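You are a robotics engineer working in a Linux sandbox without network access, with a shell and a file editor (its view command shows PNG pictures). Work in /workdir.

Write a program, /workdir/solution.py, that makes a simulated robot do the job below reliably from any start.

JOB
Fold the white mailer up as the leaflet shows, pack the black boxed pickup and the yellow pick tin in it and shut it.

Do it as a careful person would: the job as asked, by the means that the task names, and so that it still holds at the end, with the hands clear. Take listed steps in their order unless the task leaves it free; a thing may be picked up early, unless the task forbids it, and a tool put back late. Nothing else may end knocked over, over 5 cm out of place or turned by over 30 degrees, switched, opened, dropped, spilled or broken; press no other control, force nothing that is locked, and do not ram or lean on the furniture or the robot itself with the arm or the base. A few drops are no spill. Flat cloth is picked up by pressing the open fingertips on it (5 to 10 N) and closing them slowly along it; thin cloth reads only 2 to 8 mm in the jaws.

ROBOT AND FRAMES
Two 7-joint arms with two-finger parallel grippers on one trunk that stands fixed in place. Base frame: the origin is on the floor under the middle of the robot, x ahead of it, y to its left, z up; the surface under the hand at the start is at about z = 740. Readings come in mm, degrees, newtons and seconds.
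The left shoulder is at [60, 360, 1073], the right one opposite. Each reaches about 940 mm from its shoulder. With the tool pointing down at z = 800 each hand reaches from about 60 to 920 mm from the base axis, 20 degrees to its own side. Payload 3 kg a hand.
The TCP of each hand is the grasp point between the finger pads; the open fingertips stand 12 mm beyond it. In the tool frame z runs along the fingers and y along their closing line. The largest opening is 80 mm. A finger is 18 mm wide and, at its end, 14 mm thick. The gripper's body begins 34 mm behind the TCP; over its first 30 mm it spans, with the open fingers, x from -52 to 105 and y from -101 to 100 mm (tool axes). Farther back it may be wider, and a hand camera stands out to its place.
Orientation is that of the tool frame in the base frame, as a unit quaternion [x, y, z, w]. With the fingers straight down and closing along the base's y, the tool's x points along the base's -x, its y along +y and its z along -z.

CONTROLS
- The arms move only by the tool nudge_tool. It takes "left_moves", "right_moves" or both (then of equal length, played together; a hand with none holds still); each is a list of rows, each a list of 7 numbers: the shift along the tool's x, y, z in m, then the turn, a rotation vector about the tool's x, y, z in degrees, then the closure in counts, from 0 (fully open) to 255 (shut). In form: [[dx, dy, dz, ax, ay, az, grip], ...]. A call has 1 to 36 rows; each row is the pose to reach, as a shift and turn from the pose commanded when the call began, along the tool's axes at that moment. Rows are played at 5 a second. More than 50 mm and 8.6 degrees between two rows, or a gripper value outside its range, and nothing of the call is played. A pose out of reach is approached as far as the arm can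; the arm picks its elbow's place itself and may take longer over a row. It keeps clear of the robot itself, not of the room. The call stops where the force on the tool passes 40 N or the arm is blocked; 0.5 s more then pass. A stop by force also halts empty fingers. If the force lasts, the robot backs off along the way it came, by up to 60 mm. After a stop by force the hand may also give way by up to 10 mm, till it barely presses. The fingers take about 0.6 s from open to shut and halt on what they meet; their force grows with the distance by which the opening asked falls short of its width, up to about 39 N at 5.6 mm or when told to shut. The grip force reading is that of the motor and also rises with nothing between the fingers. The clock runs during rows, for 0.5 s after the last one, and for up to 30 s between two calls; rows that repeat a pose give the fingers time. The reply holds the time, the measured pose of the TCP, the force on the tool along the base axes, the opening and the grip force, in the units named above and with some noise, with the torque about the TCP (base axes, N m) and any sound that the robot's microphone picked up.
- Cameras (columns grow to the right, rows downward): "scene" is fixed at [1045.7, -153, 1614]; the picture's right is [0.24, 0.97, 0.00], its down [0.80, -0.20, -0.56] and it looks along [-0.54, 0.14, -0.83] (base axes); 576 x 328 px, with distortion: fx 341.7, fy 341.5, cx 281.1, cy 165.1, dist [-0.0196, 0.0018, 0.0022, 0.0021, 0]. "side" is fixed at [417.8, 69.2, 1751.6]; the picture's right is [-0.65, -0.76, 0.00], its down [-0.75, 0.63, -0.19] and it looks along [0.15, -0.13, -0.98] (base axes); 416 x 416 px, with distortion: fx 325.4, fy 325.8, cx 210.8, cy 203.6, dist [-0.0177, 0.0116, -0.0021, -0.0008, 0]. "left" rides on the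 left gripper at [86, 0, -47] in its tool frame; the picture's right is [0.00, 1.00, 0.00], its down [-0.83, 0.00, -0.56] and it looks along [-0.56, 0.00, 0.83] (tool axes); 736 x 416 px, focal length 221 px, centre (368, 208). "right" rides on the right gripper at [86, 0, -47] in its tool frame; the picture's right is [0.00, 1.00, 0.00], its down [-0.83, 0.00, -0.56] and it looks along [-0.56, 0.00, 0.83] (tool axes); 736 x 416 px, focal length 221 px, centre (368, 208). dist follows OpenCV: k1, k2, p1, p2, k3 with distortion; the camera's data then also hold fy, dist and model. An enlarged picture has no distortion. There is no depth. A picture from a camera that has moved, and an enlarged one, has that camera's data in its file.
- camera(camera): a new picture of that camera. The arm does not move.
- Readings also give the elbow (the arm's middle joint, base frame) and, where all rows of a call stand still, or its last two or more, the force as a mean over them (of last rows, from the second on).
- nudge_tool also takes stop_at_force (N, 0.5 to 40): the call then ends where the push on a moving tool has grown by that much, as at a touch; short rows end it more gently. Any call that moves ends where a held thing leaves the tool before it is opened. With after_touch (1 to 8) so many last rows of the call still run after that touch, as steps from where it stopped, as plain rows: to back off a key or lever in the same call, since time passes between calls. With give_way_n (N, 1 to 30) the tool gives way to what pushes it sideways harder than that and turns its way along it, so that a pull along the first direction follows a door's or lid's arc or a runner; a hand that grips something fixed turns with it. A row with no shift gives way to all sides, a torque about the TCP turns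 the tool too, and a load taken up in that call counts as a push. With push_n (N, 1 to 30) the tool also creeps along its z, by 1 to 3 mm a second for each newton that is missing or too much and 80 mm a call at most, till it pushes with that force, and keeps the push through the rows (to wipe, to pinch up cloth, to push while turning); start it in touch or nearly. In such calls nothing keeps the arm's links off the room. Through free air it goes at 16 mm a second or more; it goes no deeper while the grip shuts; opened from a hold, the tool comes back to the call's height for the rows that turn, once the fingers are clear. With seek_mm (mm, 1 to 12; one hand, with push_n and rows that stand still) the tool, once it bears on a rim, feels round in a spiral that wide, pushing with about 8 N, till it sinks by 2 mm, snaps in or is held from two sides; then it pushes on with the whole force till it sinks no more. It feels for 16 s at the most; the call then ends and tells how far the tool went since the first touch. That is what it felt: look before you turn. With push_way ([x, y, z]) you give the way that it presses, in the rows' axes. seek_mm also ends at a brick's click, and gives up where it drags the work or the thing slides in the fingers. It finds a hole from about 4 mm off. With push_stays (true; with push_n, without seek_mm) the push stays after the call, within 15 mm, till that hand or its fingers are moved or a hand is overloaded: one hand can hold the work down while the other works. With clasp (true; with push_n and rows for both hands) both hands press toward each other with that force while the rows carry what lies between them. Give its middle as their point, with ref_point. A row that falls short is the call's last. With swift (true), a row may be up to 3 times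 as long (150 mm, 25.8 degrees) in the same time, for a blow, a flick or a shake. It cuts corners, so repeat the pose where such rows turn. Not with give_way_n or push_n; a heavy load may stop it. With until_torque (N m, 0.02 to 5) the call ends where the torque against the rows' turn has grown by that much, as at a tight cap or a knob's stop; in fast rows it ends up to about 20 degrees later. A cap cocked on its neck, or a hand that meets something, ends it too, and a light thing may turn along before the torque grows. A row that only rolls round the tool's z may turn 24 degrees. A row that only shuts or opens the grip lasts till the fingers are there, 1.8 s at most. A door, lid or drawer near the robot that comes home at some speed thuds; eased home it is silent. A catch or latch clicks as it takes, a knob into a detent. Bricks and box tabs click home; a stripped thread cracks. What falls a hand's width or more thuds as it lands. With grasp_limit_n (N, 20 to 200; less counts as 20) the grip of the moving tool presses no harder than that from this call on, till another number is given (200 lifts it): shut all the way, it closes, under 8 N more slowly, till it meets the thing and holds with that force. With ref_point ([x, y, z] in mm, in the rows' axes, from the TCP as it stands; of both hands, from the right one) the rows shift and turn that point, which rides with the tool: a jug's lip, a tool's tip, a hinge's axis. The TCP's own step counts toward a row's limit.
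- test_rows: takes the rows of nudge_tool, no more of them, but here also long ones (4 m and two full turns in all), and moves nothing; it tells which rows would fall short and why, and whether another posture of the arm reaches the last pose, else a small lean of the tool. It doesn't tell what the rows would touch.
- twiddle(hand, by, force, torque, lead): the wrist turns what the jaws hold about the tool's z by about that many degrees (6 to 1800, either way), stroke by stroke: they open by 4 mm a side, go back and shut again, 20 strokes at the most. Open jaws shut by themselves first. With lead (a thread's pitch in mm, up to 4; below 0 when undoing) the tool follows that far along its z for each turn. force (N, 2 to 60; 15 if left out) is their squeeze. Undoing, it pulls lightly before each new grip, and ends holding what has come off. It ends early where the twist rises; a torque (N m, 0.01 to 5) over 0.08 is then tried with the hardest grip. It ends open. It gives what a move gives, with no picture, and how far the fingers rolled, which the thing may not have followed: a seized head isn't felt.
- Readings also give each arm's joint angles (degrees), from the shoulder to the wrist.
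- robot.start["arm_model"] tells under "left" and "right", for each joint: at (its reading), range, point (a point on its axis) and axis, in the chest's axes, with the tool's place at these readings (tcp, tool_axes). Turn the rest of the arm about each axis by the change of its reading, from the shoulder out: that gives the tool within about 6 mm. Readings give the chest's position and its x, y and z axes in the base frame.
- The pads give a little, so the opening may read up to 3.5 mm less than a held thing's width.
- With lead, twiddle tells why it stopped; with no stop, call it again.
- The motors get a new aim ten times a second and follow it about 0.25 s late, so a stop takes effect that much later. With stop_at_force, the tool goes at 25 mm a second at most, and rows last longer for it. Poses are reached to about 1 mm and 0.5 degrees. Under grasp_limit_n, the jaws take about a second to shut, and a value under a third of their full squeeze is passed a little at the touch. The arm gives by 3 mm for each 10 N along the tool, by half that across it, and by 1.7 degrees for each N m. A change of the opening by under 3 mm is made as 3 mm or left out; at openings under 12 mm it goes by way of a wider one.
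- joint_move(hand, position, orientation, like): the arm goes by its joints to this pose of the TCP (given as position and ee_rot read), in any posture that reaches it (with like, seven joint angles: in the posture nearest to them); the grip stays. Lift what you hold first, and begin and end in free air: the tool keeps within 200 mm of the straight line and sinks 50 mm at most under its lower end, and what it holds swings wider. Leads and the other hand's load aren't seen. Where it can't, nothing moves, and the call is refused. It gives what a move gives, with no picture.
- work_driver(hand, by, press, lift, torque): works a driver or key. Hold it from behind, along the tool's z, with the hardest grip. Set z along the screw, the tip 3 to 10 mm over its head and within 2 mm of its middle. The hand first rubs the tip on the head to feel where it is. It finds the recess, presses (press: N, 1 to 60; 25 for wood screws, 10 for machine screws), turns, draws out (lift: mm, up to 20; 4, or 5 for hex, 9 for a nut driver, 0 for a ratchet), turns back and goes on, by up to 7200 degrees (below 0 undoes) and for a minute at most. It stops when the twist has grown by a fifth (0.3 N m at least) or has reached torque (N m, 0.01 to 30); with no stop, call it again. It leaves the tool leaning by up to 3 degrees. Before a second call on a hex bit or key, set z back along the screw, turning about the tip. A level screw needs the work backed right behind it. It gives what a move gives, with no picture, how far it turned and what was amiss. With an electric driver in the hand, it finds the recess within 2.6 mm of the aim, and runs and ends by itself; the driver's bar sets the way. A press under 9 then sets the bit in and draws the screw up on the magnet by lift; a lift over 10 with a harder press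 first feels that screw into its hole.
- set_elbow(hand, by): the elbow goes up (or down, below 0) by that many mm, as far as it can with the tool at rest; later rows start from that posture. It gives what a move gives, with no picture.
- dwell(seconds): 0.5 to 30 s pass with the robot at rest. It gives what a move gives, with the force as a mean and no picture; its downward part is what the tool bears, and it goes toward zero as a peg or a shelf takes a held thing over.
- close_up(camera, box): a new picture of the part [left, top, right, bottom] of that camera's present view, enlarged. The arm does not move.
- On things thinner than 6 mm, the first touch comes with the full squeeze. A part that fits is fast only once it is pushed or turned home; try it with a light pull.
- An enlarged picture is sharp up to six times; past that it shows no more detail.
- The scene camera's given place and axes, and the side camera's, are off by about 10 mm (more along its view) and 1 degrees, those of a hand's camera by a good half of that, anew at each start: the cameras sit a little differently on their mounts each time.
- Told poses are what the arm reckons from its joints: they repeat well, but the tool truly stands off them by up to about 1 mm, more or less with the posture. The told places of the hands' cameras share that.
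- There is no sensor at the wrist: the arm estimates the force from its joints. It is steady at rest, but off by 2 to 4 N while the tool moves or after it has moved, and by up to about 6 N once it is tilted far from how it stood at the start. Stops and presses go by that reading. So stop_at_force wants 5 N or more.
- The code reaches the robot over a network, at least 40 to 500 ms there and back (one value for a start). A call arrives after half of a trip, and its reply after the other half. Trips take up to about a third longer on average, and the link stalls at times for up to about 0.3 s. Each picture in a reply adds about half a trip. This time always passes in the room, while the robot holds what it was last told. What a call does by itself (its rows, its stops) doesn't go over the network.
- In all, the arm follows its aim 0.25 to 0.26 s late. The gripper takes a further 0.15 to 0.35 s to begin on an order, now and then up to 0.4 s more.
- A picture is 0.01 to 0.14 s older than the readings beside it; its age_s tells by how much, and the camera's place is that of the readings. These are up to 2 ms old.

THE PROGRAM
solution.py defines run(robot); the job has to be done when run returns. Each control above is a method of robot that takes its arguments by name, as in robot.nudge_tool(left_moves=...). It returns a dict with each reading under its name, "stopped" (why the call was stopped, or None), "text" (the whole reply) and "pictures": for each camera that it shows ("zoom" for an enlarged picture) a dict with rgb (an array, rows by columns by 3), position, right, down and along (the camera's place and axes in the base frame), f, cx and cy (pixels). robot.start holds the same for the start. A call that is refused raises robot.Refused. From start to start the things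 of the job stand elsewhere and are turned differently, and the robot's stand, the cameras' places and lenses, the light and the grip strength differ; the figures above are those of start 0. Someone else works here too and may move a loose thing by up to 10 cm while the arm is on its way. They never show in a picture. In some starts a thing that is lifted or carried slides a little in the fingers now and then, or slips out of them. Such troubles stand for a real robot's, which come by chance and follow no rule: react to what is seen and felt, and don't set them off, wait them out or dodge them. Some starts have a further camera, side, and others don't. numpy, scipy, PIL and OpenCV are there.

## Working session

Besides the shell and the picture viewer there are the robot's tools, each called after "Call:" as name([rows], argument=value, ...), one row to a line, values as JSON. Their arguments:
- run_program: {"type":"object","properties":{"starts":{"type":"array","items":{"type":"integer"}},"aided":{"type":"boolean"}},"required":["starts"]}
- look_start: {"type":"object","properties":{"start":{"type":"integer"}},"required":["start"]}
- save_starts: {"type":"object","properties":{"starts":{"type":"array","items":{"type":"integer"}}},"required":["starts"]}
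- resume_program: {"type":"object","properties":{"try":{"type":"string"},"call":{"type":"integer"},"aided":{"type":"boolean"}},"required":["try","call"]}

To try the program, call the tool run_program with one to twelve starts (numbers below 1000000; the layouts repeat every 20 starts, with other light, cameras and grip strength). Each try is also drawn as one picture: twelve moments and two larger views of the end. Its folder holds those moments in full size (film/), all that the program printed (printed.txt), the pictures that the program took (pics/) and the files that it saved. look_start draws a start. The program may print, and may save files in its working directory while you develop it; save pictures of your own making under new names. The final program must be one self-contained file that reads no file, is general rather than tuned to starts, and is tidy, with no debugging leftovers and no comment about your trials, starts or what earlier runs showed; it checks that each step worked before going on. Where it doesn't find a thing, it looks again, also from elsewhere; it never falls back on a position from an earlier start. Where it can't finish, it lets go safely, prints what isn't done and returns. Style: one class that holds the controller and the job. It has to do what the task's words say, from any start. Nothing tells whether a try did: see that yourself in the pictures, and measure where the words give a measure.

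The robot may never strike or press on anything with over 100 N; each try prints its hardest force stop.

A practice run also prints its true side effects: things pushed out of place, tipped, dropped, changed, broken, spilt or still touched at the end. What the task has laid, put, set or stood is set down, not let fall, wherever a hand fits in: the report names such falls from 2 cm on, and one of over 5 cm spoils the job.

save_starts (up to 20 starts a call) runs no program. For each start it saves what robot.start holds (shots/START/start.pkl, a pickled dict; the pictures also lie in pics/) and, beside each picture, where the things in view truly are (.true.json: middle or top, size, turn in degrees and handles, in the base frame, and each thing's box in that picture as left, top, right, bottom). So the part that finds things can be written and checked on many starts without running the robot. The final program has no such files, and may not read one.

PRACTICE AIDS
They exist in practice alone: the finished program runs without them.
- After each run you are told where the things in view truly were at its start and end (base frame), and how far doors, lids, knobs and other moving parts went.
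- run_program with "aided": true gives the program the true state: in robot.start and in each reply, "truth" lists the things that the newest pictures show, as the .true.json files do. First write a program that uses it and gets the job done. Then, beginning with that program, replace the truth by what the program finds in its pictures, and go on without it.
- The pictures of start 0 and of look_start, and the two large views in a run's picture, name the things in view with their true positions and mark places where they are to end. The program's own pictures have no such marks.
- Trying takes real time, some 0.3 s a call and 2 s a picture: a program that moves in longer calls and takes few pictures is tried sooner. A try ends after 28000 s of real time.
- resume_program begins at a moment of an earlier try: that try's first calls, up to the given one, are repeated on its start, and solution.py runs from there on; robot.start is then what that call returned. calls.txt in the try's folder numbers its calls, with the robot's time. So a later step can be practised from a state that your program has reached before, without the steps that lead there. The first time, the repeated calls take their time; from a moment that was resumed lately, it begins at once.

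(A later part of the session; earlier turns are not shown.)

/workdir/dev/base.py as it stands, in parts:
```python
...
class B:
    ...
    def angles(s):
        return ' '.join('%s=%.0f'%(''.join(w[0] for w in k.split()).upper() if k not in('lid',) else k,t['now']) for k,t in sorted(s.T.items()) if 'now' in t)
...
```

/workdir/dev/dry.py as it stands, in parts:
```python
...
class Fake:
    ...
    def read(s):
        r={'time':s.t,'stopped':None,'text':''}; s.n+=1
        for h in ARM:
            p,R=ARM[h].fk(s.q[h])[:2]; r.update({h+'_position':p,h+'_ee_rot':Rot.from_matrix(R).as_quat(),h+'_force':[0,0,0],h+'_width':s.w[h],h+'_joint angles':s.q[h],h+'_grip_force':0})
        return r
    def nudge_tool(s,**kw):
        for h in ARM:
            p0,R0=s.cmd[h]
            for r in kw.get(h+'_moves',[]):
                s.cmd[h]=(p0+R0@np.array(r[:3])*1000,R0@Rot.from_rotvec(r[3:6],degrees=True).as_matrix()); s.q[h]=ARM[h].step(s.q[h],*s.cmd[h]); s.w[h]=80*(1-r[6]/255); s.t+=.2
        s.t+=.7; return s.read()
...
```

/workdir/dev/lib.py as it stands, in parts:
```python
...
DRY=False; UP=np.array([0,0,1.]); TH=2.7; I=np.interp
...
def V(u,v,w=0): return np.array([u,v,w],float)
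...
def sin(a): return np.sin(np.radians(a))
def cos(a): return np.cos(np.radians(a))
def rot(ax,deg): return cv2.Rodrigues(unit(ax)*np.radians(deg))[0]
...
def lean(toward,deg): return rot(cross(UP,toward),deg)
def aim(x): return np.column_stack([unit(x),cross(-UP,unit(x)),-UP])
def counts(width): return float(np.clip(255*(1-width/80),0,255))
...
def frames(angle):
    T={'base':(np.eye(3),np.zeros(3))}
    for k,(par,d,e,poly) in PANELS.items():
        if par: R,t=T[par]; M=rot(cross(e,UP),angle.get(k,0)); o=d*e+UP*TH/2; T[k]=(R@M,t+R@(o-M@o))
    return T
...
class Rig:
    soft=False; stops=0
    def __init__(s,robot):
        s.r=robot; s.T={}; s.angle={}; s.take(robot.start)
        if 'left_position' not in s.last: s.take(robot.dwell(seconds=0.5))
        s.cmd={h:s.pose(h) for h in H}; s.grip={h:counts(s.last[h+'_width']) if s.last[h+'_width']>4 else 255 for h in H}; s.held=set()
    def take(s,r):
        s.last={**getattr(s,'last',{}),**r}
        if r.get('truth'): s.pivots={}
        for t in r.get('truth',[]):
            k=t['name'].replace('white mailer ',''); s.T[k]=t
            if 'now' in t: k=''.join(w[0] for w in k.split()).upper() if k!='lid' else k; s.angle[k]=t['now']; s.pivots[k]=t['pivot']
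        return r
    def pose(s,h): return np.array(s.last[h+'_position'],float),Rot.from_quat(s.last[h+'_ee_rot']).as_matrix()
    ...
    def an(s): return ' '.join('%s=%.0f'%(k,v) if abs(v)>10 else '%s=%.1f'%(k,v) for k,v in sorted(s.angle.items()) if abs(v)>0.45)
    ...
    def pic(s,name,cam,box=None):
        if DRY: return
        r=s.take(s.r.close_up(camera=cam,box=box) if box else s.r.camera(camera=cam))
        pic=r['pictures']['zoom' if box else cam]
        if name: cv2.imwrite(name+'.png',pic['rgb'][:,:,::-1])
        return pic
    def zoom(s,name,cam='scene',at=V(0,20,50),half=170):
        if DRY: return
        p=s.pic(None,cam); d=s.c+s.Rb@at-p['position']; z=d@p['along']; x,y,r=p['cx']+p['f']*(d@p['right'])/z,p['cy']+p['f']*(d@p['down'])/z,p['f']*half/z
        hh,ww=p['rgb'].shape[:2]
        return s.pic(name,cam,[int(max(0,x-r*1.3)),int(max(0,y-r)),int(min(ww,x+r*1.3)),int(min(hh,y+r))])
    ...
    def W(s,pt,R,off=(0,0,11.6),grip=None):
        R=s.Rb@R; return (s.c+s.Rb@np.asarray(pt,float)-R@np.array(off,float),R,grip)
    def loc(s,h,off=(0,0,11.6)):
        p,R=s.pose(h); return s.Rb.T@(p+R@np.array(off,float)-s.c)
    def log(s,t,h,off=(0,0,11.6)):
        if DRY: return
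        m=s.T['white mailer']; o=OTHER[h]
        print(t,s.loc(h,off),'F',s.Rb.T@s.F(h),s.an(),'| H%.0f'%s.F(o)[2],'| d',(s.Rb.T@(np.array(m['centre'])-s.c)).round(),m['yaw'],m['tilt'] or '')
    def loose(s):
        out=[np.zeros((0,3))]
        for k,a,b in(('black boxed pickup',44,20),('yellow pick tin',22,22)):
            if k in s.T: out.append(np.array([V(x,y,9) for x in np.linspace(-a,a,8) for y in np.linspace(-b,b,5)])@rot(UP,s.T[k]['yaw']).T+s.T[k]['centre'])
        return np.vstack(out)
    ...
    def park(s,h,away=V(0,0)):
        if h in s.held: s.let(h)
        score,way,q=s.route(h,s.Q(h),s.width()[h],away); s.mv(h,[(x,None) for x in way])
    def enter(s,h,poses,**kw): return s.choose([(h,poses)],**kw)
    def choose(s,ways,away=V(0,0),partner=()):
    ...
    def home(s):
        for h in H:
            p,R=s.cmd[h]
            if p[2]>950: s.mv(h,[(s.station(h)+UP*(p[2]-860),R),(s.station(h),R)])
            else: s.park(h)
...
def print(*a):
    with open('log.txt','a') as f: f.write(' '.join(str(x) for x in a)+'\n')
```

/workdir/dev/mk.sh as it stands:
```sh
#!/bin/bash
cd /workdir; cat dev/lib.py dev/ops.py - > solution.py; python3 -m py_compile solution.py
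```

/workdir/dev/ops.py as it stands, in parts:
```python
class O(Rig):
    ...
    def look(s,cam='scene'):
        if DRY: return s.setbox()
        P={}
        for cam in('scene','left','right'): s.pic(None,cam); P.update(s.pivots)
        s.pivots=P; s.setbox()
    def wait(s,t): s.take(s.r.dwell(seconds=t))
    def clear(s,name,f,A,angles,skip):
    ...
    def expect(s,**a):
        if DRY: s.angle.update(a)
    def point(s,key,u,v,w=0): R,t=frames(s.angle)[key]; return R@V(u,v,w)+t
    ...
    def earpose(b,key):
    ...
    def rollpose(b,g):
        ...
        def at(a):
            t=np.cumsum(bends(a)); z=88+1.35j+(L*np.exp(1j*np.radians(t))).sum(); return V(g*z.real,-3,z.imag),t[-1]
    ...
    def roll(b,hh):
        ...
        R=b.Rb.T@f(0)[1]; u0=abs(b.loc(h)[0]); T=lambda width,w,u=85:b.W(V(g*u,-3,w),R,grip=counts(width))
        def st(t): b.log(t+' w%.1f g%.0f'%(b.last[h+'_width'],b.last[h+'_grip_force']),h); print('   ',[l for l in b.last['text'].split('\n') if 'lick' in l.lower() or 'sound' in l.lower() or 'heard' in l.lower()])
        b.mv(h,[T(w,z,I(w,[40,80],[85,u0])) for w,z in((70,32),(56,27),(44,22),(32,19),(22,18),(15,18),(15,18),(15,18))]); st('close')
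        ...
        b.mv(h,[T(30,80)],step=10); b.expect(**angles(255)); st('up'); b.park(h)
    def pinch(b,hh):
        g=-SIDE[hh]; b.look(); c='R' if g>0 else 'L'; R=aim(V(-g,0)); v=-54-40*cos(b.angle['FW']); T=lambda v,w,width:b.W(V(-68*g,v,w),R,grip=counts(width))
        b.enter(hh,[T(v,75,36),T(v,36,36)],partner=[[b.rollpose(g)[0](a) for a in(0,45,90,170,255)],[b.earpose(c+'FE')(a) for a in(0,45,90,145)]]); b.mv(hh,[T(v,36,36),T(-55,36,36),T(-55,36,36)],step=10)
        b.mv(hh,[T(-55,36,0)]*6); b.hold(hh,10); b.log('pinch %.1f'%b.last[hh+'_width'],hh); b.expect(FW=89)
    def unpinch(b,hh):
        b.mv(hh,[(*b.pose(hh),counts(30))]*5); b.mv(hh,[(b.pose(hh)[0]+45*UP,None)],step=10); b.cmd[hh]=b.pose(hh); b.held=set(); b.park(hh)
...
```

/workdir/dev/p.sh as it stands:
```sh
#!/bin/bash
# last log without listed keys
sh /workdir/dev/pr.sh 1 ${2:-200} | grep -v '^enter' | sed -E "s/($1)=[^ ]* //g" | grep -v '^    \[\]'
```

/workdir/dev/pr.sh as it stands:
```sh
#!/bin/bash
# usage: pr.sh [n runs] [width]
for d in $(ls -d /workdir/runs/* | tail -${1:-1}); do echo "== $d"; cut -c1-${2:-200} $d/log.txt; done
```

Call:
resume_program(try="079_start6", call=269, aided=true)

```text
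start 6: the program ran to its end; ended at 703 s after 24 calls; force stops 0; side effects: mailer front is still touched; picture: runs/080_start6/film.png
truly, at the start (base frame, mm): white mailer middle [446.0, -60.0, 741.0], turned -70.0 degrees; black boxed pickup middle [505.0, 352.0, 749.0], turned -18.0 degrees; white mailer inside top [450.0, -59.0, 743.0], turned -70.0 degrees; yellow pick tin middle [467.0, -352.0, 748.0], turned -100.0 degrees; white mailer right inner wall middle [510.0, -232.0, 741.0], turned to 0.0 degrees (shut 90.0, open 0.0); white mailer right wall top middle [498.0, -202.0, 741.0], turned to 0.0 degrees (shut 90.0, open 0.0); white mailer left lid wing middle [568.0, 89.0, 741.0], turned to 0.0 degrees (shut 90.0, open 0.0); white mailer right outer wall middle [487.0, -171.0, 741.0], turned to -0.0 degrees (shut 90.0, open 0.0); white mailer right back ear middle [561.0, -134.0, 741.0], turned to 0.0 degrees (shut 90.0, open 0.0); white mailer left back ear middle [486.0, 70.0, 741.0], turned to 0.0 degrees (shut 90.0, open 0.0); white mailer right front ear middle [407.0, -191.0, 741.0], turned to -0.0 degrees (shut 90.0, open 0.0); white mailer lid middle [602.0, -3.0, 741.0], turned to -0.0 degrees (shut 90.0, open 0.0); white mailer tuck flap middle [675.0, 24.0, 741.0], turned to -0.0 degrees (shut 90.0, open 0.0); white mailer right lid wing middle [636.0, -96.0, 741.0], turned to 0.0 degrees (shut 90.0, open 0.0); white mailer back wall middle [525.0, -31.0, 741.0], turned to -0.0 degrees (shut 90.0, open 0.0); white mailer left outer wall middle [406.0, 50.0, 741.0], turned to -0.0 degrees (shut 90.0, open 0.0)
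truly, at the end (base frame, mm): white mailer middle [463.0, -40.0, 742.0], turned -89.0 degrees; black boxed pickup middle [505.0, 352.0, 749.0], turned -18.0 degrees; white mailer inside top [467.0, -40.0, 743.0], turned -89.0 degrees; yellow pick tin middle [467.0, -352.0, 748.0], turned -100.0 degrees; white mailer left wall top middle [463.0, 45.0, 802.0], turned to 71.3 degrees (shut 90.0, open 0.0); white mailer right front ear middle [433.0, -126.0, 770.0], turned to 87.8 degrees (shut 90.0, open 0.0); white mailer left inner wall middle [463.0, 42.0, 774.0], turned to 107.7 degrees (shut 90.0, open 0.0); white mailer left outer wall middle [462.0, 49.0, 771.0], turned to 89.8 degrees (shut 90.0, open 0.0); white mailer left lid wing middle [521.0, 59.0, 853.0], turned to 1.4 degrees (shut 90.0, open 0.0); white mailer left front ear middle [432.0, 45.0, 770.0], turned to 89.5 degrees (shut 90.0, open 0.0); white mailer left back ear middle [495.0, 46.0, 772.0], turned to 89.5 degrees (shut 90.0, open 0.0); white mailer front wall middle [409.0, -40.0, 771.0], turned to 89.2 degrees (shut 90.0, open 0.0); white mailer right outer wall middle [464.0, -158.0, 742.0], turned to 0.5 degrees (shut 90.0, open 0.0); white mailer right back ear middle [497.0, -127.0, 771.0], turned to 83.5 degrees (shut 90.0, open 0.0); white mailer lid middle [522.0, -39.0, 853.0], turned to 4.5 degrees (shut 90.0, open 0.0); white mailer right wall top middle [465.0, -191.0, 742.0], turned to -1.4 degrees (shut 90.0, open 0.0)
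truly, parts that move: white mailer right inner wall turns from 90 (shut) to 0 (open) degrees: 0 at the start, 0 to 44.2 on the way, 12.6 at the end; white mailer right wall top turns from 90 (shut) to 0 (open) degrees: 0 at the start, -5.2 to 3.8 on the way, -1.4 at the end; white mailer left lid wing turns from 90 (shut) to 0 (open) degrees: 0 at the start, 0 to 1.5 on the way, 1.4 at the end; white mailer right outer wall turns from 90 (shut) to 0 (open) degrees: -0 at the start, -2.9 to 2.4 on the way, 0.5 at the end; white mailer right back ear turns from 90 (shut) to 0 (open) degrees: 0 at the start, -17 to 141.6 on the way, 83.5 at the end; white mailer left back ear turns from 90 (shut) to 0 (open) degrees: 0 at the start, -17 to 143.9 on the way, 89.5 at the end; white mailer right front ear turns from 90 (shut) to 0 (open) degrees: -0 at the start, -20.6 to 148.7 on the way, 87.8 at the end; white mailer lid turns from 90 (shut) to 0 (open) degrees: -0 at the start, -0.1 to 15.5 on the way, 4.5 at the end
```

```bash
cd /workdir && sh dev/p.sh 'RLW|LLW|TF|R[A-Z][A-Z]|lid' 230; ls runs/080*
```

```text
== /workdir/runs/080_start6
close w15.6 g3 [-84.5  -3.3  22.4] F [ 3.7 -1.8  0.6] BW=85 FW=89 LBE=90 LFE=90 LIW=127 LOW=90 LWT=43 | H11 | d [-2. -1.  2.] -89.0 
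left-tool stopped in row 4 (left hand): 
down w14.7 g0 [-85.2  -2.7  19.5] F [ 0.5 -3.8  9.2] BW=85 FW=89 LBE=90 LFE=90 LIW=116 LOW=90 LWT=57 | H10 | d [-1. -1.  1.] -89.0 
open20 w20.1 g1 [-84.7  -3.   20.5] F [ 3.  -1.7 -0.2] BW=85 FW=90 LBE=90 LFE=90 LIW=120 LOW=90 LWT=49 | H9 | d [-1. -1.  2.] -89.0 
down w19.8 g0 [-83.9  -2.8  17.6] F [ 1.1 -4.8 12.8] BW=85 FW=89 LBE=89 LFE=89 LIW=93 LOW=89 LWT=77 | H10 | d [-1. -1.  1.] -89.0 
down w19.8 g0 [-83.8  -2.7  17.6] F [ 0.8 -5.5 16.6] BW=85 FW=89 LBE=89 LFE=89 LIW=93 LOW=89 LWT=77 | H10 | d [-1. -1.  1.] -89.0 
ease w19.8 g0 [-83.8  -2.8  17.6] F [ 1.7 -4.4 11.6] BW=85 FW=89 LBE=89 LFE=89 LIW=93 LOW=89 LWT=77 | H10 | d [-1. -1.  1.] -89.0 
p12 w14.4 g15 [-84.5  -2.7  18.1] F [ 0.3 -1.9 10.1] BW=85 FW=89 LBE=89 LFE=89 LIW=101 LOW=89 LWT=72 | H10 | d [-1. -1.  1.] -89.0 
p9 w9.3 g7 [-86.   -2.3  18.5] F [-2.6 -2.8 12.1] BW=85 FW=89 LBE=90 LFE=90 LIW=111 LOW=90 LWT=69 | H10 | d [-0. -1.  1.] -89.0 
down w9.6 g7 [-86.   -2.1  17.5] F [-3.8 -4.5 17.5] BW=85 FW=89 LBE=90 LFE=90 LIW=103 LOW=90 LWT=77 | H10 | d [-0. -1.  1.] -89.0 
ease w9.6 g8 [-86.   -2.2  17.6] F [-0.5 -0.1  1.6] BW=85 FW=89 LBE=90 LFE=90 LIW=103 LOW=90 LWT=77 | H10 | d [-0. -1.  1.] -89.0 
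open w24.6 g0 [-85.1  -2.8  17.7] F [ 0.7 -0.9  2.2] BW=85 FW=89 LBE=90 LFE=90 LIW=102 LOW=90 LWT=77 | H10 | d [-0. -1.  1.] -89.0 
up w24.6 g0 [-85.   -3.2  78.9] F [-0.  -1.2 -0.9] BW=85 FW=89 LBE=90 LFE=90 LIW=108 LOW=90 LWT=71 | H10 | d [-0. -1.  2.] -89.0 
BW=85 FW=89 LBE=90 LFE=90 LIW=108 LOW=90 LWT=71 lid=4.5
calls.txt
close.png
down.png
film
film.png
log.txt
open20.png
p12.png
p9.png
pics
printed.txt
solution.py
```

```bash
cd /workdir && python3 -c "
import cv2,numpy as np
ims=[cv2.imread('runs/080_start6/%s.png'%n) for n in ('close','open20','down','p9')]
print([i.shape for i in ims])
ims=[cv2.resize(i,(480,360)) for i in ims]
cv2.imwrite('/tmp/a.png',np.vstack([np.hstack(ims[:2]),np.hstack(ims[2:])]))"; cat runs/080_start6/printed.txt | head; cat runs/080_start6/calls.txt | tail -5
```

```text
[(416, 736, 3), (416, 736, 3), (416, 736, 3), (416, 736, 3)]
289 700.0 s nudge_tool
290 702.0 s nudge_tool
291 702.2 s camera
292 702.4 s camera
293 702.6 s camera
```

View /tmp/a.png

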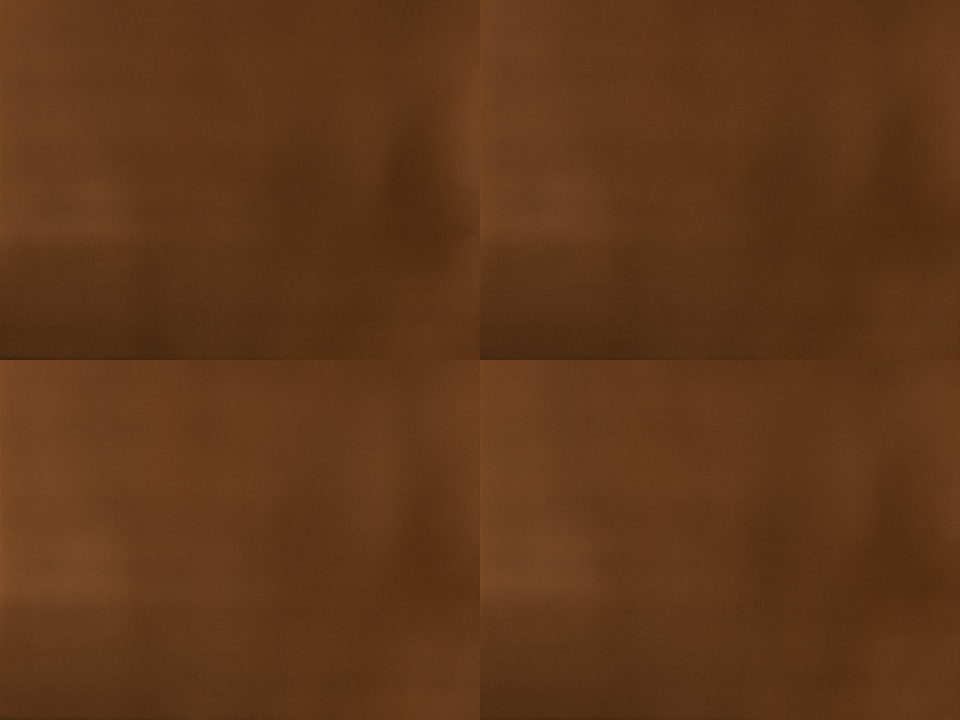

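View /workdir/runs/080_start6/film.png

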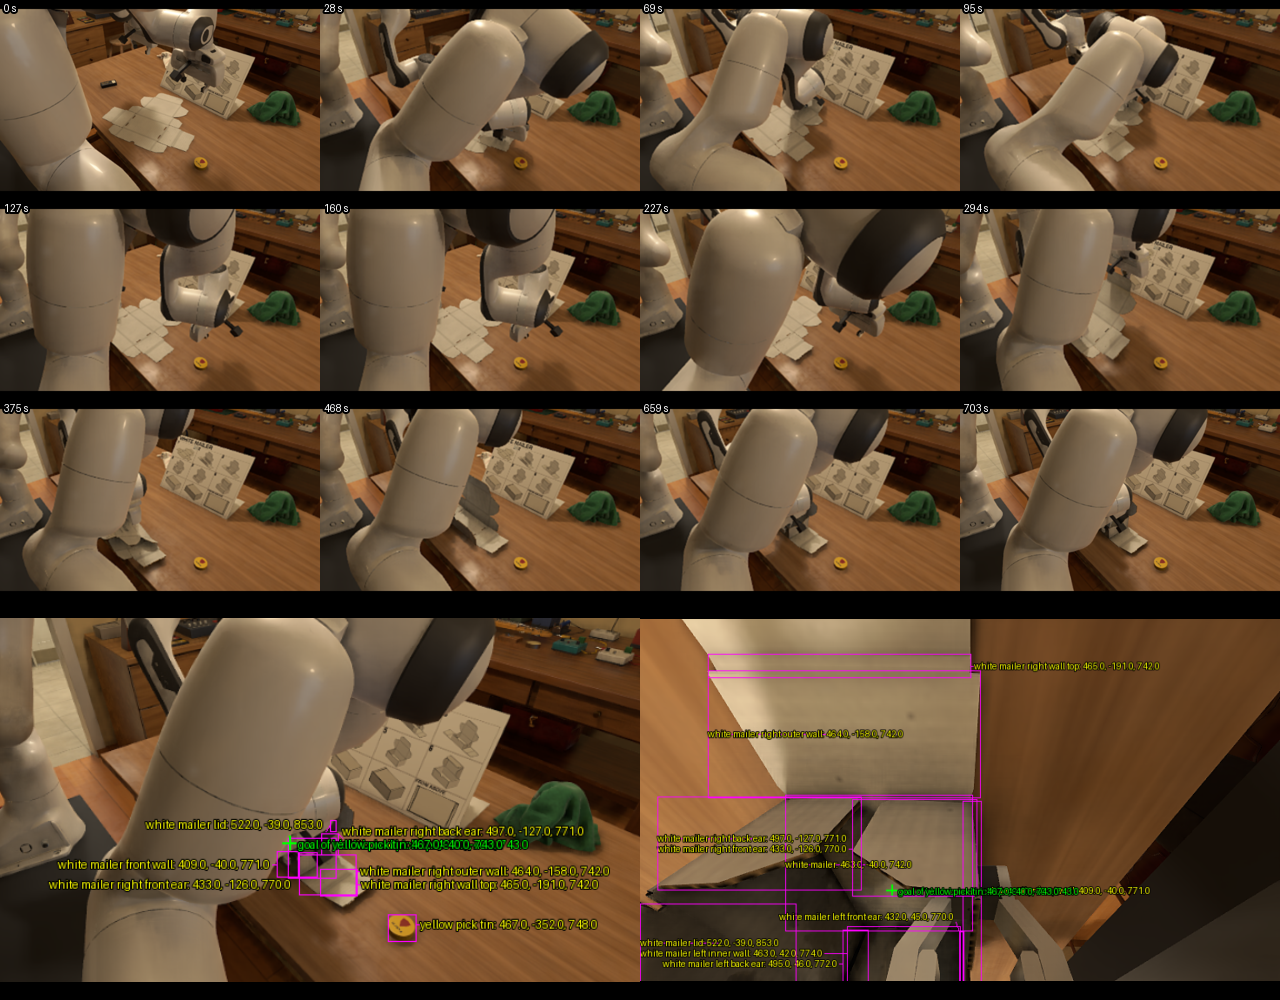

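```bash
cd /workdir && python3 - <<'EOF'
s=open('dev/lib.py').read()
s=s.replace("""        if r.get('truth'): s.pivots={}
""","""        if r.get('truth'): s.pivots={}
        for l in r.get('text','').split('\\n'):
            if any(x in l.lower() for x in('click','sound','heard','thud','microph')): print('SOUND',l[:100])
""")
open('dev/lib.py','w').write(s)
EOF
sh dev/mk.sh <<'EOF'
def run(robot):
    b=O(robot); b.look(); h='left'; g=-1; b.grip['right']=255; b.held={'right'}
    R=aim(V(0,-1)); u0=abs(b.loc(h)[0]); T=lambda width,w,u=85:b.W(V(g*u,-3,w),R,grip=counts(width))
    def st(t,pic=False):
        b.pic(t if pic else None,h,[268,300,468,416])
        b.log(t+' w%.1f g%.0f'%(b.last[h+'_width'],b.last[h+'_grip_force']),h)
    def mv(t,way,pic=False,**kw):
        b.mv(h,way,**kw); st(t,pic)
    b.soft=True
    mv('above',[T(24,24)],True,step=10)
    for z in(14,10,7,5): mv('down%d'%z,[T(24,z)]*3,z==5,step=1.5)
    r=b.r.nudge_tool(left_moves=[[0,0,0,0,0,0,counts(24)]]); print(list(r),r['text'])
    mv('ease',[T(24,12)]*3,step=1.5)
    mv('p0',[T(0,12)]*8,True)
    for z in(9,6): mv('down%d'%z,[T(0,z)]*3,step=1.5)
    mv('ease',[T(0,17)]*3,step=1.5)
    mv('open',[T(24,17)]*6)
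    mv('up',[T(24,80)],step=10); b.look(); print(b.an())
EOF
```

```text
(no output)
```

Call:
resume_program(try="080_start6", call=290, aided=true)

```text
start 6: the program ran to its end; ended at 731 s after 31 calls; force stops 0; side effects: mailer front is still touched; picture: runs/081_start6/film.png
truly, at the start (base frame, mm): white mailer middle [446.0, -60.0, 741.0], turned -70.0 degrees; black boxed pickup middle [505.0, 352.0, 749.0], turned -18.0 degrees; white mailer inside top [450.0, -59.0, 743.0], turned -70.0 degrees; yellow pick tin middle [467.0, -352.0, 748.0], turned -100.0 degrees; white mailer right inner wall middle [510.0, -232.0, 741.0], turned to 0.0 degrees (shut 90.0, open 0.0); white mailer right wall top middle [498.0, -202.0, 741.0], turned to 0.0 degrees (shut 90.0, open 0.0); white mailer left lid wing middle [568.0, 89.0, 741.0], turned to 0.0 degrees (shut 90.0, open 0.0); white mailer right outer wall middle [487.0, -171.0, 741.0], turned to -0.0 degrees (shut 90.0, open 0.0); white mailer right back ear middle [561.0, -134.0, 741.0], turned to 0.0 degrees (shut 90.0, open 0.0); white mailer left back ear middle [486.0, 70.0, 741.0], turned to 0.0 degrees (shut 90.0, open 0.0); white mailer right front ear middle [407.0, -191.0, 741.0], turned to -0.0 degrees (shut 90.0, open 0.0); white mailer lid middle [602.0, -3.0, 741.0], turned to -0.0 degrees (shut 90.0, open 0.0); white mailer tuck flap middle [675.0, 24.0, 741.0], turned to -0.0 degrees (shut 90.0, open 0.0); white mailer right lid wing middle [636.0, -96.0, 741.0], turned to 0.0 degrees (shut 90.0, open 0.0); white mailer back wall middle [525.0, -31.0, 741.0], turned to -0.0 degrees (shut 90.0, open 0.0); white mailer left outer wall middle [406.0,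 50.0, 741.0], turned to -0.0 degrees (shut 90.0, open 0.0)
truly, at the end (base frame, mm): white mailer middle [463.0, -40.0, 742.0], turned -89.0 degrees; black boxed pickup middle [505.0, 352.0, 749.0], turned -18.0 degrees; white mailer inside top [467.0, -40.0, 743.0], turned -89.0 degrees; yellow pick tin middle [467.0, -352.0, 748.0], turned -100.0 degrees; white mailer left wall top middle [462.0, 45.0, 801.0], turned to 88.8 degrees (shut 90.0, open 0.0); white mailer right front ear middle [434.0, -126.0, 770.0], turned to 87.8 degrees (shut 90.0, open 0.0); white mailer left inner wall middle [463.0, 41.0, 772.0], turned to 90.5 degrees (shut 90.0, open 0.0); white mailer left outer wall middle [462.0, 49.0, 771.0], turned to 89.5 degrees (shut 90.0, open 0.0); white mailer left front ear middle [432.0, 45.0, 770.0], turned to 89.5 degrees (shut 90.0, open 0.0); white mailer left lid wing middle [515.0, 59.0, 853.0], turned to 1.4 degrees (shut 90.0, open 0.0); white mailer front wall middle [409.0, -41.0, 771.0], turned to 89.4 degrees (shut 90.0, open 0.0); white mailer left back ear middle [494.0, 45.0, 770.0], turned to 89.4 degrees (shut 90.0, open 0.0); white mailer right outer wall middle [464.0, -158.0, 742.0], turned to 0.5 degrees (shut 90.0, open 0.0); white mailer right back ear middle [496.0, -127.0, 770.0], turned to 83.4 degrees (shut 90.0, open 0.0); white mailer lid middle [517.0, -40.0, 853.0], turned to 4.5 degrees (shut 90.0, open 0.0); white mailer right wall top middle [465.0, -191.0, 742.0], turned to -1.4 degrees (shut 90.0, open 0.0)
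truly, parts that move: white mailer right inner wall turns from 90 (shut) to 0 (open) degrees: 0 at the start, 0 to 0 on the way, 0 at the end; white mailer right wall top turns from 90 (shut) to 0 (open) degrees: 0 at the start, -1.4 to 0 on the way, -1.4 at the end; white mailer left lid wing turns from 90 (shut) to 0 (open) degrees: 0 at the start, 0 to 1.4 on the way, 1.4 at the end; white mailer right outer wall turns from 90 (shut) to 0 (open) degrees: -0 at the start, -0 to 0.5 on the way, 0.5 at the end; white mailer right back ear turns from 90 (shut) to 0 (open) degrees: 0 at the start, 0 to 83.5 on the way, 83.4 at the end; white mailer left back ear turns from 90 (shut) to 0 (open) degrees: 0 at the start, 0 to 90.1 on the way, 89.4 at the end; white mailer right front ear turns from 90 (shut) to 0 (open) degrees: -0 at the start, -0 to 87.8 on the way, 87.8 at the end; white mailer lid turns from 90 (shut) to 0 (open) degrees: -0 at the start, -0 to 4.5 on the way, 4.5 at the end
```

```bash
cd /workdir && sh dev/p.sh 'RLW|LLW|TF|R[A-Z][A-Z]|lid' 330; ls runs/081*
```

```text
== /workdir/runs/081_start6
above w24.6 g0 [-84.5  -3.2  24.6] F [ 1.9 -2.9 -0.4] BW=85 FW=89 LBE=90 LFE=90 LIW=108 LOW=90 LWT=71 | H11 | d [0. 9. 2.] -89.0 
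SOUND heard: click, click
down14 w24.6 g0 [-84.   -2.1  17.3] F [ 2.  -4.2  6.4] BW=88 FW=89 LBE=90 LFE=90 LIW=99 LOW=90 LWT=80 | H11 | d [0. 9. 1.] -89.0 
down10 w24.6 g0 [-83.3  -2.   16.8] F [ 2.  -6.1 14.4] BW=88 FW=89 LBE=90 LFE=90 LIW=98 LOW=90 LWT=82 | H11 | d [0. 9. 1.] -89.0 
down7 w24.6 g0 [-83.3  -2.   16.1] F [ 0.3 -7.1 20.1] BW=88 FW=89 LBE=90 LFE=90 LIW=91 LOW=90 LWT=89 | H11 | d [0. 9. 1.] -89.0 
down5 w24.6 g0 [-83.2  -2.   16. ] F [-1.7 -8.9 26.8] BW=88 FW=89 LBE=90 LFE=90 LIW=91 LOW=90 LWT=89 | H10 | d [0. 9. 1.] -90.0 
['stopped', 'text', 'time', 'left_position', 'left_ee_rot', 'left_force', 'left_mean force', 'left_ft_torque', 'left_width', 'left_grip_force', 'left_joint angles', 'left_elbow', 'right_position', 'right_ee_rot', 'right_force', 'right_mean force', 'right_still pressing with', 'right_ft_torque', 'right_width', 'right_grip_force',
left_position: [451.5, 43.5, 767.6]
left_ee_rot: [-0.003, 1.0, -0.003, 0.004]
left_force: [-9.0, 1.6, 26.9]
left_mean force: [-8.98, 1.73, 26.83]
left_ft_torque: [0.13, -0.18, 0.08]
left_width: 24.6
left_grip_force: 0.0
left_joint angles: [7.0, 31.9, 26.8, 132.5, -38.8, 22.5, 67.0]
left_elbow: [283.0, 294.8, 1301.9]
right_position: [409.7, -109.0, 787.3]
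right_ee_rot: [0.71, -0.704, 0.004, 0.001]
right_force: [0.9, 1.7, 10.4]
right_mean force: [0.84, 1.65, 10.39]
right_still pressing with: 10
right_ft_torque: [-0.42, -0.08, 0.06]
right_width: 2.4
right_grip_force: 35.1
right_joint angles: [-20.1, 28.7, 46.3, 144.5, -56.2, 25.3, -14.6]
right_elbow: [269.9, -373.0, 1323.2]
left joints allow a turn about the tool's z of: [290.0, -110.0]
chest position: [-0.9, -0.1, 1073.1]
chest axes: [[1.0, 0.0, 0.0007], [0.0, 1.0, -0.0001], [-0.0007, 0.0001, 1.0]]
ease w24.6 g0 [-83.6  -2.   16.1] F [ 2.  -4.3  8.5] BW=88 FW=89 LBE=90 LFE=90 LIW=91 LOW=90 LWT=89 | H11 | d [0. 9. 1.] -90.0 
p0 w9.3 g35 [-84.6  -1.9  15.9] F [ 0.9 -4.3  6.7] BW=88 FW=89 LBE=90 LFE=90 LIW=90 LOW=90 LWT=90 | H13 | d [0. 9. 1.] -90.0 
down9 w9.3 g35 [-84.6  -1.7  15.9] F [-2.5 -6.7 17.9] BW=88 FW=89 LBE=90 LFE=90 LIW=90 LOW=90 LWT=90 | H8 | d [ 0. 10.  1.] -90.0 
down6 w9.3 g35 [-84.5  -1.6  15.8] F [-1.8 -8.2 22.2] BW=88 FW=89 LBE=90 LFE=90 LIW=90 LOW=90 LWT=90 | H13 | d [ 0. 10.  1.] -90.0 
ease w9.3 g35 [-84.6  -2.   17.2] F [ 1.  -2.6 -1.4] BW=88 FW=89 LBE=90 LFE=90 LIW=90 LOW=90 LWT=90 | H14 | d [0. 9. 2.] -90.0 
open w24.3 g0 [-84.6  -2.1  17.3] F [ 1.2 -1.6 -1.7] BW=88 FW=89 LBE=89 LFE=90 LIW=90 LOW=90 LWT=89 | H8 | d [0. 9. 2.] -89.0 
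up w24.3 g0 [-85.   -2.9  80.7] F [ 1.  -1.2 -1.7] BW=88 FW=89 LBE=89 LFE=90 LIW=90 LOW=90 LWT=89 | H9 | d [0. 9. 2.] -89.0 
BW=88 FW=89 LBE=89 LFE=90 LIW=90 LOW=90 LWT=89 lid=4.5
above.png
calls.txt
down5.png
film
film.png
log.txt
p0.png
pics
printed.txt
solution.py
```

```bash
cd /workdir
python3 - <<'EOF'
s=open('dev/ops.py').read()
a=s.index("        def st(t): b.log(t+' w%.1f"); e=s.index("    def pinch(b,hh)")
s=s[:a]+'''        st=lambda t:b.log(t+' w%.1f g%.0f'%(b.last[h+'_width'],b.last[h+'_grip_force']),h); b.clicks=0
        b.mv(h,[T(w,z,I(w,[40,80],[85,u0])) for w,z in((70,32),(56,27),(44,24),(32,23),(20,23),(20,23),(20,23))]); st('close')
        for attempt in range(3):
            b.mv(h,[T(20,12)]*3,step=1.5); st('down')
            b.mv(h,[T(20,14)]+[T(8.5,14)]*6); st('pinch')
            b.mv(h,[T(22,14)]*4+[T(22,7)]*3,step=1.5); st('press')
            if b.clicks>=2 or DRY: break
        b.mv(h,[T(22,18),T(22,80)],step=10); b.expect(**angles(255)); st('up'); b.park(h)
'''+s[e:]
s=s.replace("def pinch(b,hh):","def pinch(b,hh,u=68):").replace("b.W(V(-68*g,v,w),R,grip=counts(width))","b.W(V(-u*g,v,w),R,grip=counts(width))")
s=s.replace("partner=[[b.rollpose(g)[0](a) for a in(0,45,90,170,255)],[b.earpose(c+'FE')(a) for a in(0,45,90,145)]])","partner=[[b.rollpose(g)[0](a) for a in(0,45,90,170,255)],[b.earpose(c+'FE')(a) for a in(0,45,90,145)]] if u>60 else [[b.wingpose(g)(a) for a in(0,90,145)]])")
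s+='''    def pack(b,h,name,width,height,at):
        t=b.T[name]; c=np.array([*t['centre'][:2],740.]); R0=lean(V(0,-1),8)@aim(V(0,-1)); ways=[]; shift=V(0,-8*(width<45)); off=V(0,0,11.6)
        put=lambda w,g:b.W(at+shift+w*UP,R0,off,g)
        for yaw in([t['yaw']-90,t['yaw']+90] if width<45 else [-90]):
            Q=rot(UP,yaw); R=Q@R0; T=lambda w,g:(c+Q@shift+w*UP-R@off,R,g); ways.append((h,[T(60,counts(width+26)),T(height-9,counts(width+26)),T(90,255),put(90,255),put(21.5,255)]))
        del b.T[name]; P=ways[b.choose(ways)][1]; b.mv(h,[P[1]]*2,step=10)
        b.mv(h,[(*P[1][:2],255)]*8,grasp_limit_n=20); print('grip',b.last[h+'_width'],b.last[h+'_grip_force'])
        front=b.W(V(at[0],-60,90),R0,off,255); side=b.W(V(SIDE[h]*200,-60,90),R0,off,255)
        b.mv(h,[P[2],side,front,put(80,255)],step=25); b.mv(h,[put(21.5,255)]*2,step=6); b.log('put',h)
        g=counts(b.last[h+'_width']+8); b.mv(h,[put(21.5,g)]*5,grasp_limit_n=200); b.mv(h,[put(80,g),(*front[:2],g)],step=15); b.park(h); b.look(); print(b.Rb.T@(b.T[name]['centre']-b.c),b.T[name]['yaw'],b.an()); b.packed=True
    def wingpose(b,g):
        key='RLW' if g>0 else 'LLW'; R=lean(V(g,0),70)@aim(V(g,0)); l0=b.angle.get('lid',0)
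        def f(a,out=0):
            M,t=frames({'BW':89,'lid':l0+I(a,[0,15,60,120],[0,7,4,-5]),key:a})[key]; d=M[:,2]; k=R.T@d
            return b.W(M@V(g*(77.4+I(a,[0,60,140],[38,38,44])),168)+t-d*(out+8.7*abs(k[0])+13.5*abs(k[1])),R,V(0,0,11.6),255)
        return f
    def wing(b,h,top=140):
        g=SIDE[h]; key='RLW' if g>0 else 'LLW'; f=b.wingpose(g); a0=0
        b.clear(key,lambda a:f(a,10*(a==a0)),[a0,1,20,45,70,90,120,top],lambda a:{key:a},[key])
        b.enter(h,[f(0,10)]+[f(a) for a in(45,90,top)],away=V(40*g,0)); b.log('in',h)
        for a in(20,50,90,top): b.mv(h,[f(x) for x in np.linspace(a0,a,(a-a0)//5+2)]+[f(a)],step=5); a0=a; b.log('wing%d'%a,h)
        b.wait(8); b.mv(h,[f(x,2) for x in np.linspace(top,70,8)]); b.expect(**{key:84}); b.log('back',h)
        b.park(h,away=V(40*g,0))
    def tuck(b,top=168):
        l0=b.angle['lid']; t0=b.angle['TF']; ways=[]; hinge=V(0,54,60.35)
        def f(t,up=0,out=0):
            l=I(t,[t0,t0+20,110,140],[l0,l0+6,l0+6,l0]); C=hinge+104*V(0,-sin(l),cos(l)); s=l+t; d=V(0,-sin(s),cos(s)); n=V(0,cos(s),sin(s))
            pad=C+d*53+V(0,7,1.35*sin(s)) if s<90 else C+d*I(s,[90,170],[46,40])+1.35*n
            width=min(80,(hinge[1]-(pad[2]-hinge[2])*sin(l)/cos(l)+1.35+I(t,[100,135],[12,0]))-pad[1]) if s>90 else 80
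            width=max(width,min(80,I(s,[70,110],[80,60]))*(s<110))+out
            return b.W(pad+up*UP+V(0,-out/2),R,V(0,sg*width/2,11.6),counts(width))
        for x in(1,-1):
            R=aim(V(x,0)); sg=-np.sign(R[1,1]); ways+=[(h,[f(t0,8),f(90),f(top)]) for h in H]
        i=b.choose(ways,away=V(0,0,10)); h=ways[i][0]; R=aim(V((1,-1)[i//2],0)); sg=-np.sign(R[1,1]); a0=t0
        b.clear('tuck',f,[t0,50,90,120,top],lambda a:{'TF':a},['TF'])
        for a in(35,60,90,120,145,top):
            b.mv(h,[f(x) for x in np.linspace(a0,a,int(a-a0)//3+2)]+[f(a)]*2,step=3); a0=a; b.log('tuck%d w%.0f g%.0f'%(a,b.last[h+'_width'],b.last[h+'_grip_force']),h)
        b.mv(h,[(*f(top)[:2],255)]*4,grasp_limit_n=20); b.log('pinch w%.0f g%.0f'%(b.last[h+'_width'],b.last[h+'_grip_force']),h); b.wait(12)
        b.mv(h,[f(x,0,3) for x in np.linspace(top,85,16)],grasp_limit_n=200); b.expect(TF=103); b.log('back',h)
        b.park(h,away=V(0,0,30))
    def shut(b):
        l0=b.angle['lid']; hinge=V(0,54,60.35); ways=[]
        f=lambda l,up=0:b.W(hinge+104*V(0,-sin(l),cos(l))+V(0,0,1.5+up),R,V(0,0,11.6),255)
        for x in(1,-1): R=aim(V(x,0)); ways+=[(h,[f(l0,8),f(45),f(90)]) for h in H]
        i=b.choose(ways,away=V(0,0,10)); h=ways[i][0]; R=aim(V((1,-1)[i//2],0)); a0=l0
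        b.mv(h,[f(l0,-1)]*2,step=2); b.log('on',h)
        for a in(15,30,45,56,64,75,90):
            b.mv(h,[f(x,-1) for x in np.linspace(a0,a,int(abs(a-a0))//2+2)]+[f(a,-1)]*2,step=3,stop_at_force=12); a0=a; b.pic(None,'scene'); b.log('shut%d'%a,h)
            if b.last['stopped']: break
        else: b.mv(h,[f(90,-5)]*3,step=1.5); b.log('home',h); b.wait(8); b.expect(lid=90)
        b.park(h,away=V(0,0,30))
'''
open('dev/ops.py','w').write(s)
s=open('dev/lib.py').read()
s=s.replace("print('SOUND',l[:100])","print('SOUND',l[:100]); s.clicks+=l.count('click')").replace("soft=False; stops=0","soft=False; stops=clicks=0; packed=False")
s=s.replace("            if k in s.T: out.append(","            if k in s.T and np.linalg.norm(s.T[k]['centre']-s.c)>90: out.append(")
open('dev/lib.py','w').write(s)
EOF
cat > /tmp/run.py <<'EOF'
def run(robot):
    b=O(robot); b.look(); L,R=H; b.held={R}
    if DRY:
        b.c=V(463,-40,740); b.Rb=rot(UP,-89); b.angle.update(BW=88,FW=89,LBE=90,LFE=90,RBE=84,RFE=88,LOW=90,LWT=90,LIW=90,RIW=12,TF=20,lid=4.5); b.held=set(); b.home(); T0=dict(b.T); b.look=lambda:b.T.update(T0)
    else:
        for k,v in dict(BW=88,FW=89,LBE=90,LFE=90,RBE=84,RFE=88,LOW=90,LWT=90,LIW=90,RIW=12,TF=20,lid=4.5).items(): b.angle.setdefault(k,v)
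        b.park(L); b.unpinch(R)
    for f,*x in((b.pinch,L),(b.roll,L),(b.unpinch,L),(b.look,),(b.pack,R,'yellow pick tin',49,16,V(24,-3)),(b.pack,L,'black boxed pickup',40,18,V(-28,3)),(b.pinch,L,30),(b.wing,R),(b.unpinch,L),(b.pinch,R,30),(b.wing,L),(b.unpinch,R),(b.look,),(b.tuck,),(b.look,),(b.shut,)): print('#',f.__name__,x,b.last['time']); f(*x)
    b.look(); print(b.an()); b.zoom('end',half=130)
EOF
sh dev/mk.sh < /tmp/run.py; Q=clear N=99 python3 dev/dry.py 6
```

```text
6 t=288 calls=103 
   clear roll 0:23RLW 45:12TF 90:1TF 130:-2TF 170:-6TF 210:-6TF 255:2RIW 
   clear RLW 0:26RLW 1:26RLW 20:31RLW 45:33lid 70:29lid 90:27lid 120:16lid 140:10RLW 
   POSTURE [-11.  20.  45. 144. -34.  25. -27.] [-20.  24.  53. 143. -43.  29. -21.] 
   clear LLW 0:26LLW 1:26LLW 20:31LLW 45:33lid 70:29lid 90:27lid 120:16lid 140:10LLW 
   ROUTE right 9 [ 30.  -55.   92.6] 
   clear tuck 20:44TF 50:34lid 90:2lid 120:-5lid 168:-4lid 
   BW=88 FW=89 LBE=90 LFE=90 LIW=90 LLW=84 LOW=90 LWT=90 RBE=84 RFE=88 RIW=90 RLW=84 ROW=90 RWT=90 TF=103 lid=90 7
```

```bash
cd /workdir && python3 - <<'EOF'
s=open('dev/ops.py').read()
s=s.replace("l0=b.angle['lid']; t0=b.angle['TF']; ways=[]; hinge=V(0,54,60.35)","l0=b.angle['lid']+b.angle['BW']-90; t0=b.angle['TF']; ways=[]; hinge=b.point('BW',0,113,TH/2)")
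s=s.replace("l0=b.angle['lid']; hinge=V(0,54,60.35); ways=[]","l0=b.angle['lid']+b.angle['BW']-90; hinge=b.point('BW',0,113,TH/2); ways=[]")
open('dev/ops.py','w').write(s)
EOF
sh dev/mk.sh < /tmp/run.py; Q=clear N=99 python3 dev/dry.py 6 | grep tuck; tail -4 runs/081_start6/calls.txt
```

```text
   clear tuck 20:45TF 50:40TF 90:8lid 120:-0lid 168:0lid 
318 729.9 s close_up
319 730.1 s camera
320 730.4 s camera
321 730.6 s camera
```

Call:
resume_program(try="081_start6", call=321, aided=true)

```text
start 6: the program crashed; ended at 1066 s after 146 calls; force stops 1, the hardest at 44 N; side effects: mailer lid is still touched; mailer flap is still touched; picture: runs/082_start6/film.png
truly, at the start (base frame, mm): white mailer middle [446.0, -60.0, 741.0], turned -70.0 degrees; black boxed pickup middle [505.0, 352.0, 749.0], turned -18.0 degrees; white mailer inside top [450.0, -59.0, 743.0], turned -70.0 degrees; yellow pick tin middle [467.0, -352.0, 748.0], turned -100.0 degrees; white mailer right inner wall middle [510.0, -232.0, 741.0], turned to 0.0 degrees (shut 90.0, open 0.0); white mailer right wall top middle [498.0, -202.0, 741.0], turned to 0.0 degrees (shut 90.0, open 0.0); white mailer left lid wing middle [568.0, 89.0, 741.0], turned to 0.0 degrees (shut 90.0, open 0.0); white mailer right outer wall middle [487.0, -171.0, 741.0], turned to -0.0 degrees (shut 90.0, open 0.0); white mailer right back ear middle [561.0, -134.0, 741.0], turned to 0.0 degrees (shut 90.0, open 0.0); white mailer left back ear middle [486.0, 70.0, 741.0], turned to 0.0 degrees (shut 90.0, open 0.0); white mailer right front ear middle [407.0, -191.0, 741.0], turned to -0.0 degrees (shut 90.0, open 0.0); white mailer lid middle [602.0, -3.0, 741.0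], turned to -0.0 degrees (shut 90.0, open 0.0); white mailer tuck flap middle [675.0, 24.0, 741.0], turned to -0.0 degrees (shut 90.0, open 0.0); white mailer right lid wing middle [636.0, -96.0, 741.0], turned to 0.0 degrees (shut 90.0, open 0.0); white mailer back wall middle [525.0, -31.0, 741.0], turned to -0.0 degrees (shut 90.0, open 0.0); white mailer left outer wall middle [406.0, 50.0, 741.0], turned to -0.0 degrees (shut 90.0, open 0.0)
truly, at the end (base frame, mm): white mailer middle [440.0, -47.0, 741.0], turned -90.0 degrees; black boxed pickup middle [447.0, -18.0, 752.0], turned 1.0 degrees; white mailer inside top [444.0, -47.0, 743.0], turned -90.0 degrees; yellow pick tin middle [443.0, -69.0, 751.0], turned -99.0 degrees; white mailer tuck flap middle [441.0, -47.0, 885.0], turned to 109.0 degrees (shut 90.0, open 0.0); white mailer lid middle [478.0, -47.0, 851.0], turned to 16.3 degrees (shut 90.0, open 0.0); white mailer left lid wing middle [457.0, 32.0, 845.0], turned to 83.8 degrees (shut 90.0, open 0.0); white mailer right lid wing middle [458.0, -131.0, 845.0], turned to 72.3 degrees (shut 90.0, open 0.0); white mailer left wall top middle [440.0, 38.0, 801.0], turned to 88.5 degrees (shut 90.0, open 0.0); white mailer back wall middle [494.0, -47.0, 771.0], turned to 91.0 degrees (shut 90.0, open 0.0); white mailer front wall middle [386.0, -48.0, 771.0], turned to 88.6 degrees (shut 90.0, open 0.0); white mailer right inner wall middle [441.0, -155.0, 793.0], turned to 83.1 degrees (shut 90.0, open 0.0); white mailer left inner wall middle [440.0, 34.0, 772.0], turned to 90.8 degrees (shut 90.0, open 0.0); white mailer left outer wall middle [440.0, 41.0, 771.0], turned to 89.5 degrees (shut 90.0, open 0.0); white mailer right back ear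 middle [471.0, -134.0, 769.0], turned to 86.3 degrees (shut 90.0, open 0.0); white mailer right front ear middle [410.0, -133.0, 770.0], turned to 87.9 degrees (shut 90.0, open 0.0)
truly, parts that move: white mailer right inner wall turns from 90 (shut) to 0 (open) degrees: 0 at the start, 0 to 132.2 on the way, 83.1 at the end; white mailer right wall top turns from 90 (shut) to 0 (open) degrees: 0 at the start, -1.4 to 78.5 on the way, 42.9 at the end; white mailer left lid wing turns from 90 (shut) to 0 (open) degrees: 0 at the start, 0 to 142.4 on the way, 83.8 at the end; white mailer right outer wall turns from 90 (shut) to 0 (open) degrees: -0 at the start, -0 to 90.5 on the way, 38.9 at the end; white mailer right back ear turns from 90 (shut) to 0 (open) degrees: 0 at the start, 0 to 90.1 on the way, 86.3 at the end; white mailer left back ear turns from 90 (shut) to 0 (open) degrees: 0 at the start, 0 to 90.1 on the way, 89.5 at the end; white mailer right front ear turns from 90 (shut) to 0 (open) degrees: -0 at the start, -0 to 90.1 on the way, 87.9 at the end; white mailer lid turns from 90 (shut) to 0 (open) degrees: -0 at the start, -0 to 16.8 on the way, 16.3 at the end
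Traceback (most recent call last):
  File "solution.py", line 597, in run
    for f,*x in((b.pinch,L),(b.roll,L),(b.unpinch,L),(b.look,),(b.pack,R,'yellow pick tin',49,16,V(24,-3)),(b.pack,L,'black boxed pickup',40,18,V(-28,3)),(b.pinch,L,30),(b.wing,R),(b.unpinch,L),(b.pinch,R,30),(b.wing,L),(b.unpinch,R),(b.look,),(b.tuck,),(b.look,),(b.shut,)): print('#',f.__name__,x,b.last['time']); f(*x)
                                                                                                                                                                                                                                                                                                                            ~^^^^
  File "solution.py", line 588, in shut
    else: b.mv(h,[f(90,-5)]*3,step=1.5); b.log('home',h); b.wait(8); b.expect(lid=90)
          ~~~~^^^^^^^^^^^^^^^^^^^^^^^^^
  File "solution.py", line 223, in mv
    def mv(s,h,way,**kw): return s.play(**{h:way},**kw)
                                 ~~~~~~^^^^^^^^^^^^^^^^
  File "solution.py", line 219, in play
    if not kw.get('stop_at_force') and not s.soft: raise RuntimeError('stop')
                                                   ^^^^^^^^^^^^^^^^^^^^^^^^^^
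RuntimeError: stop
```

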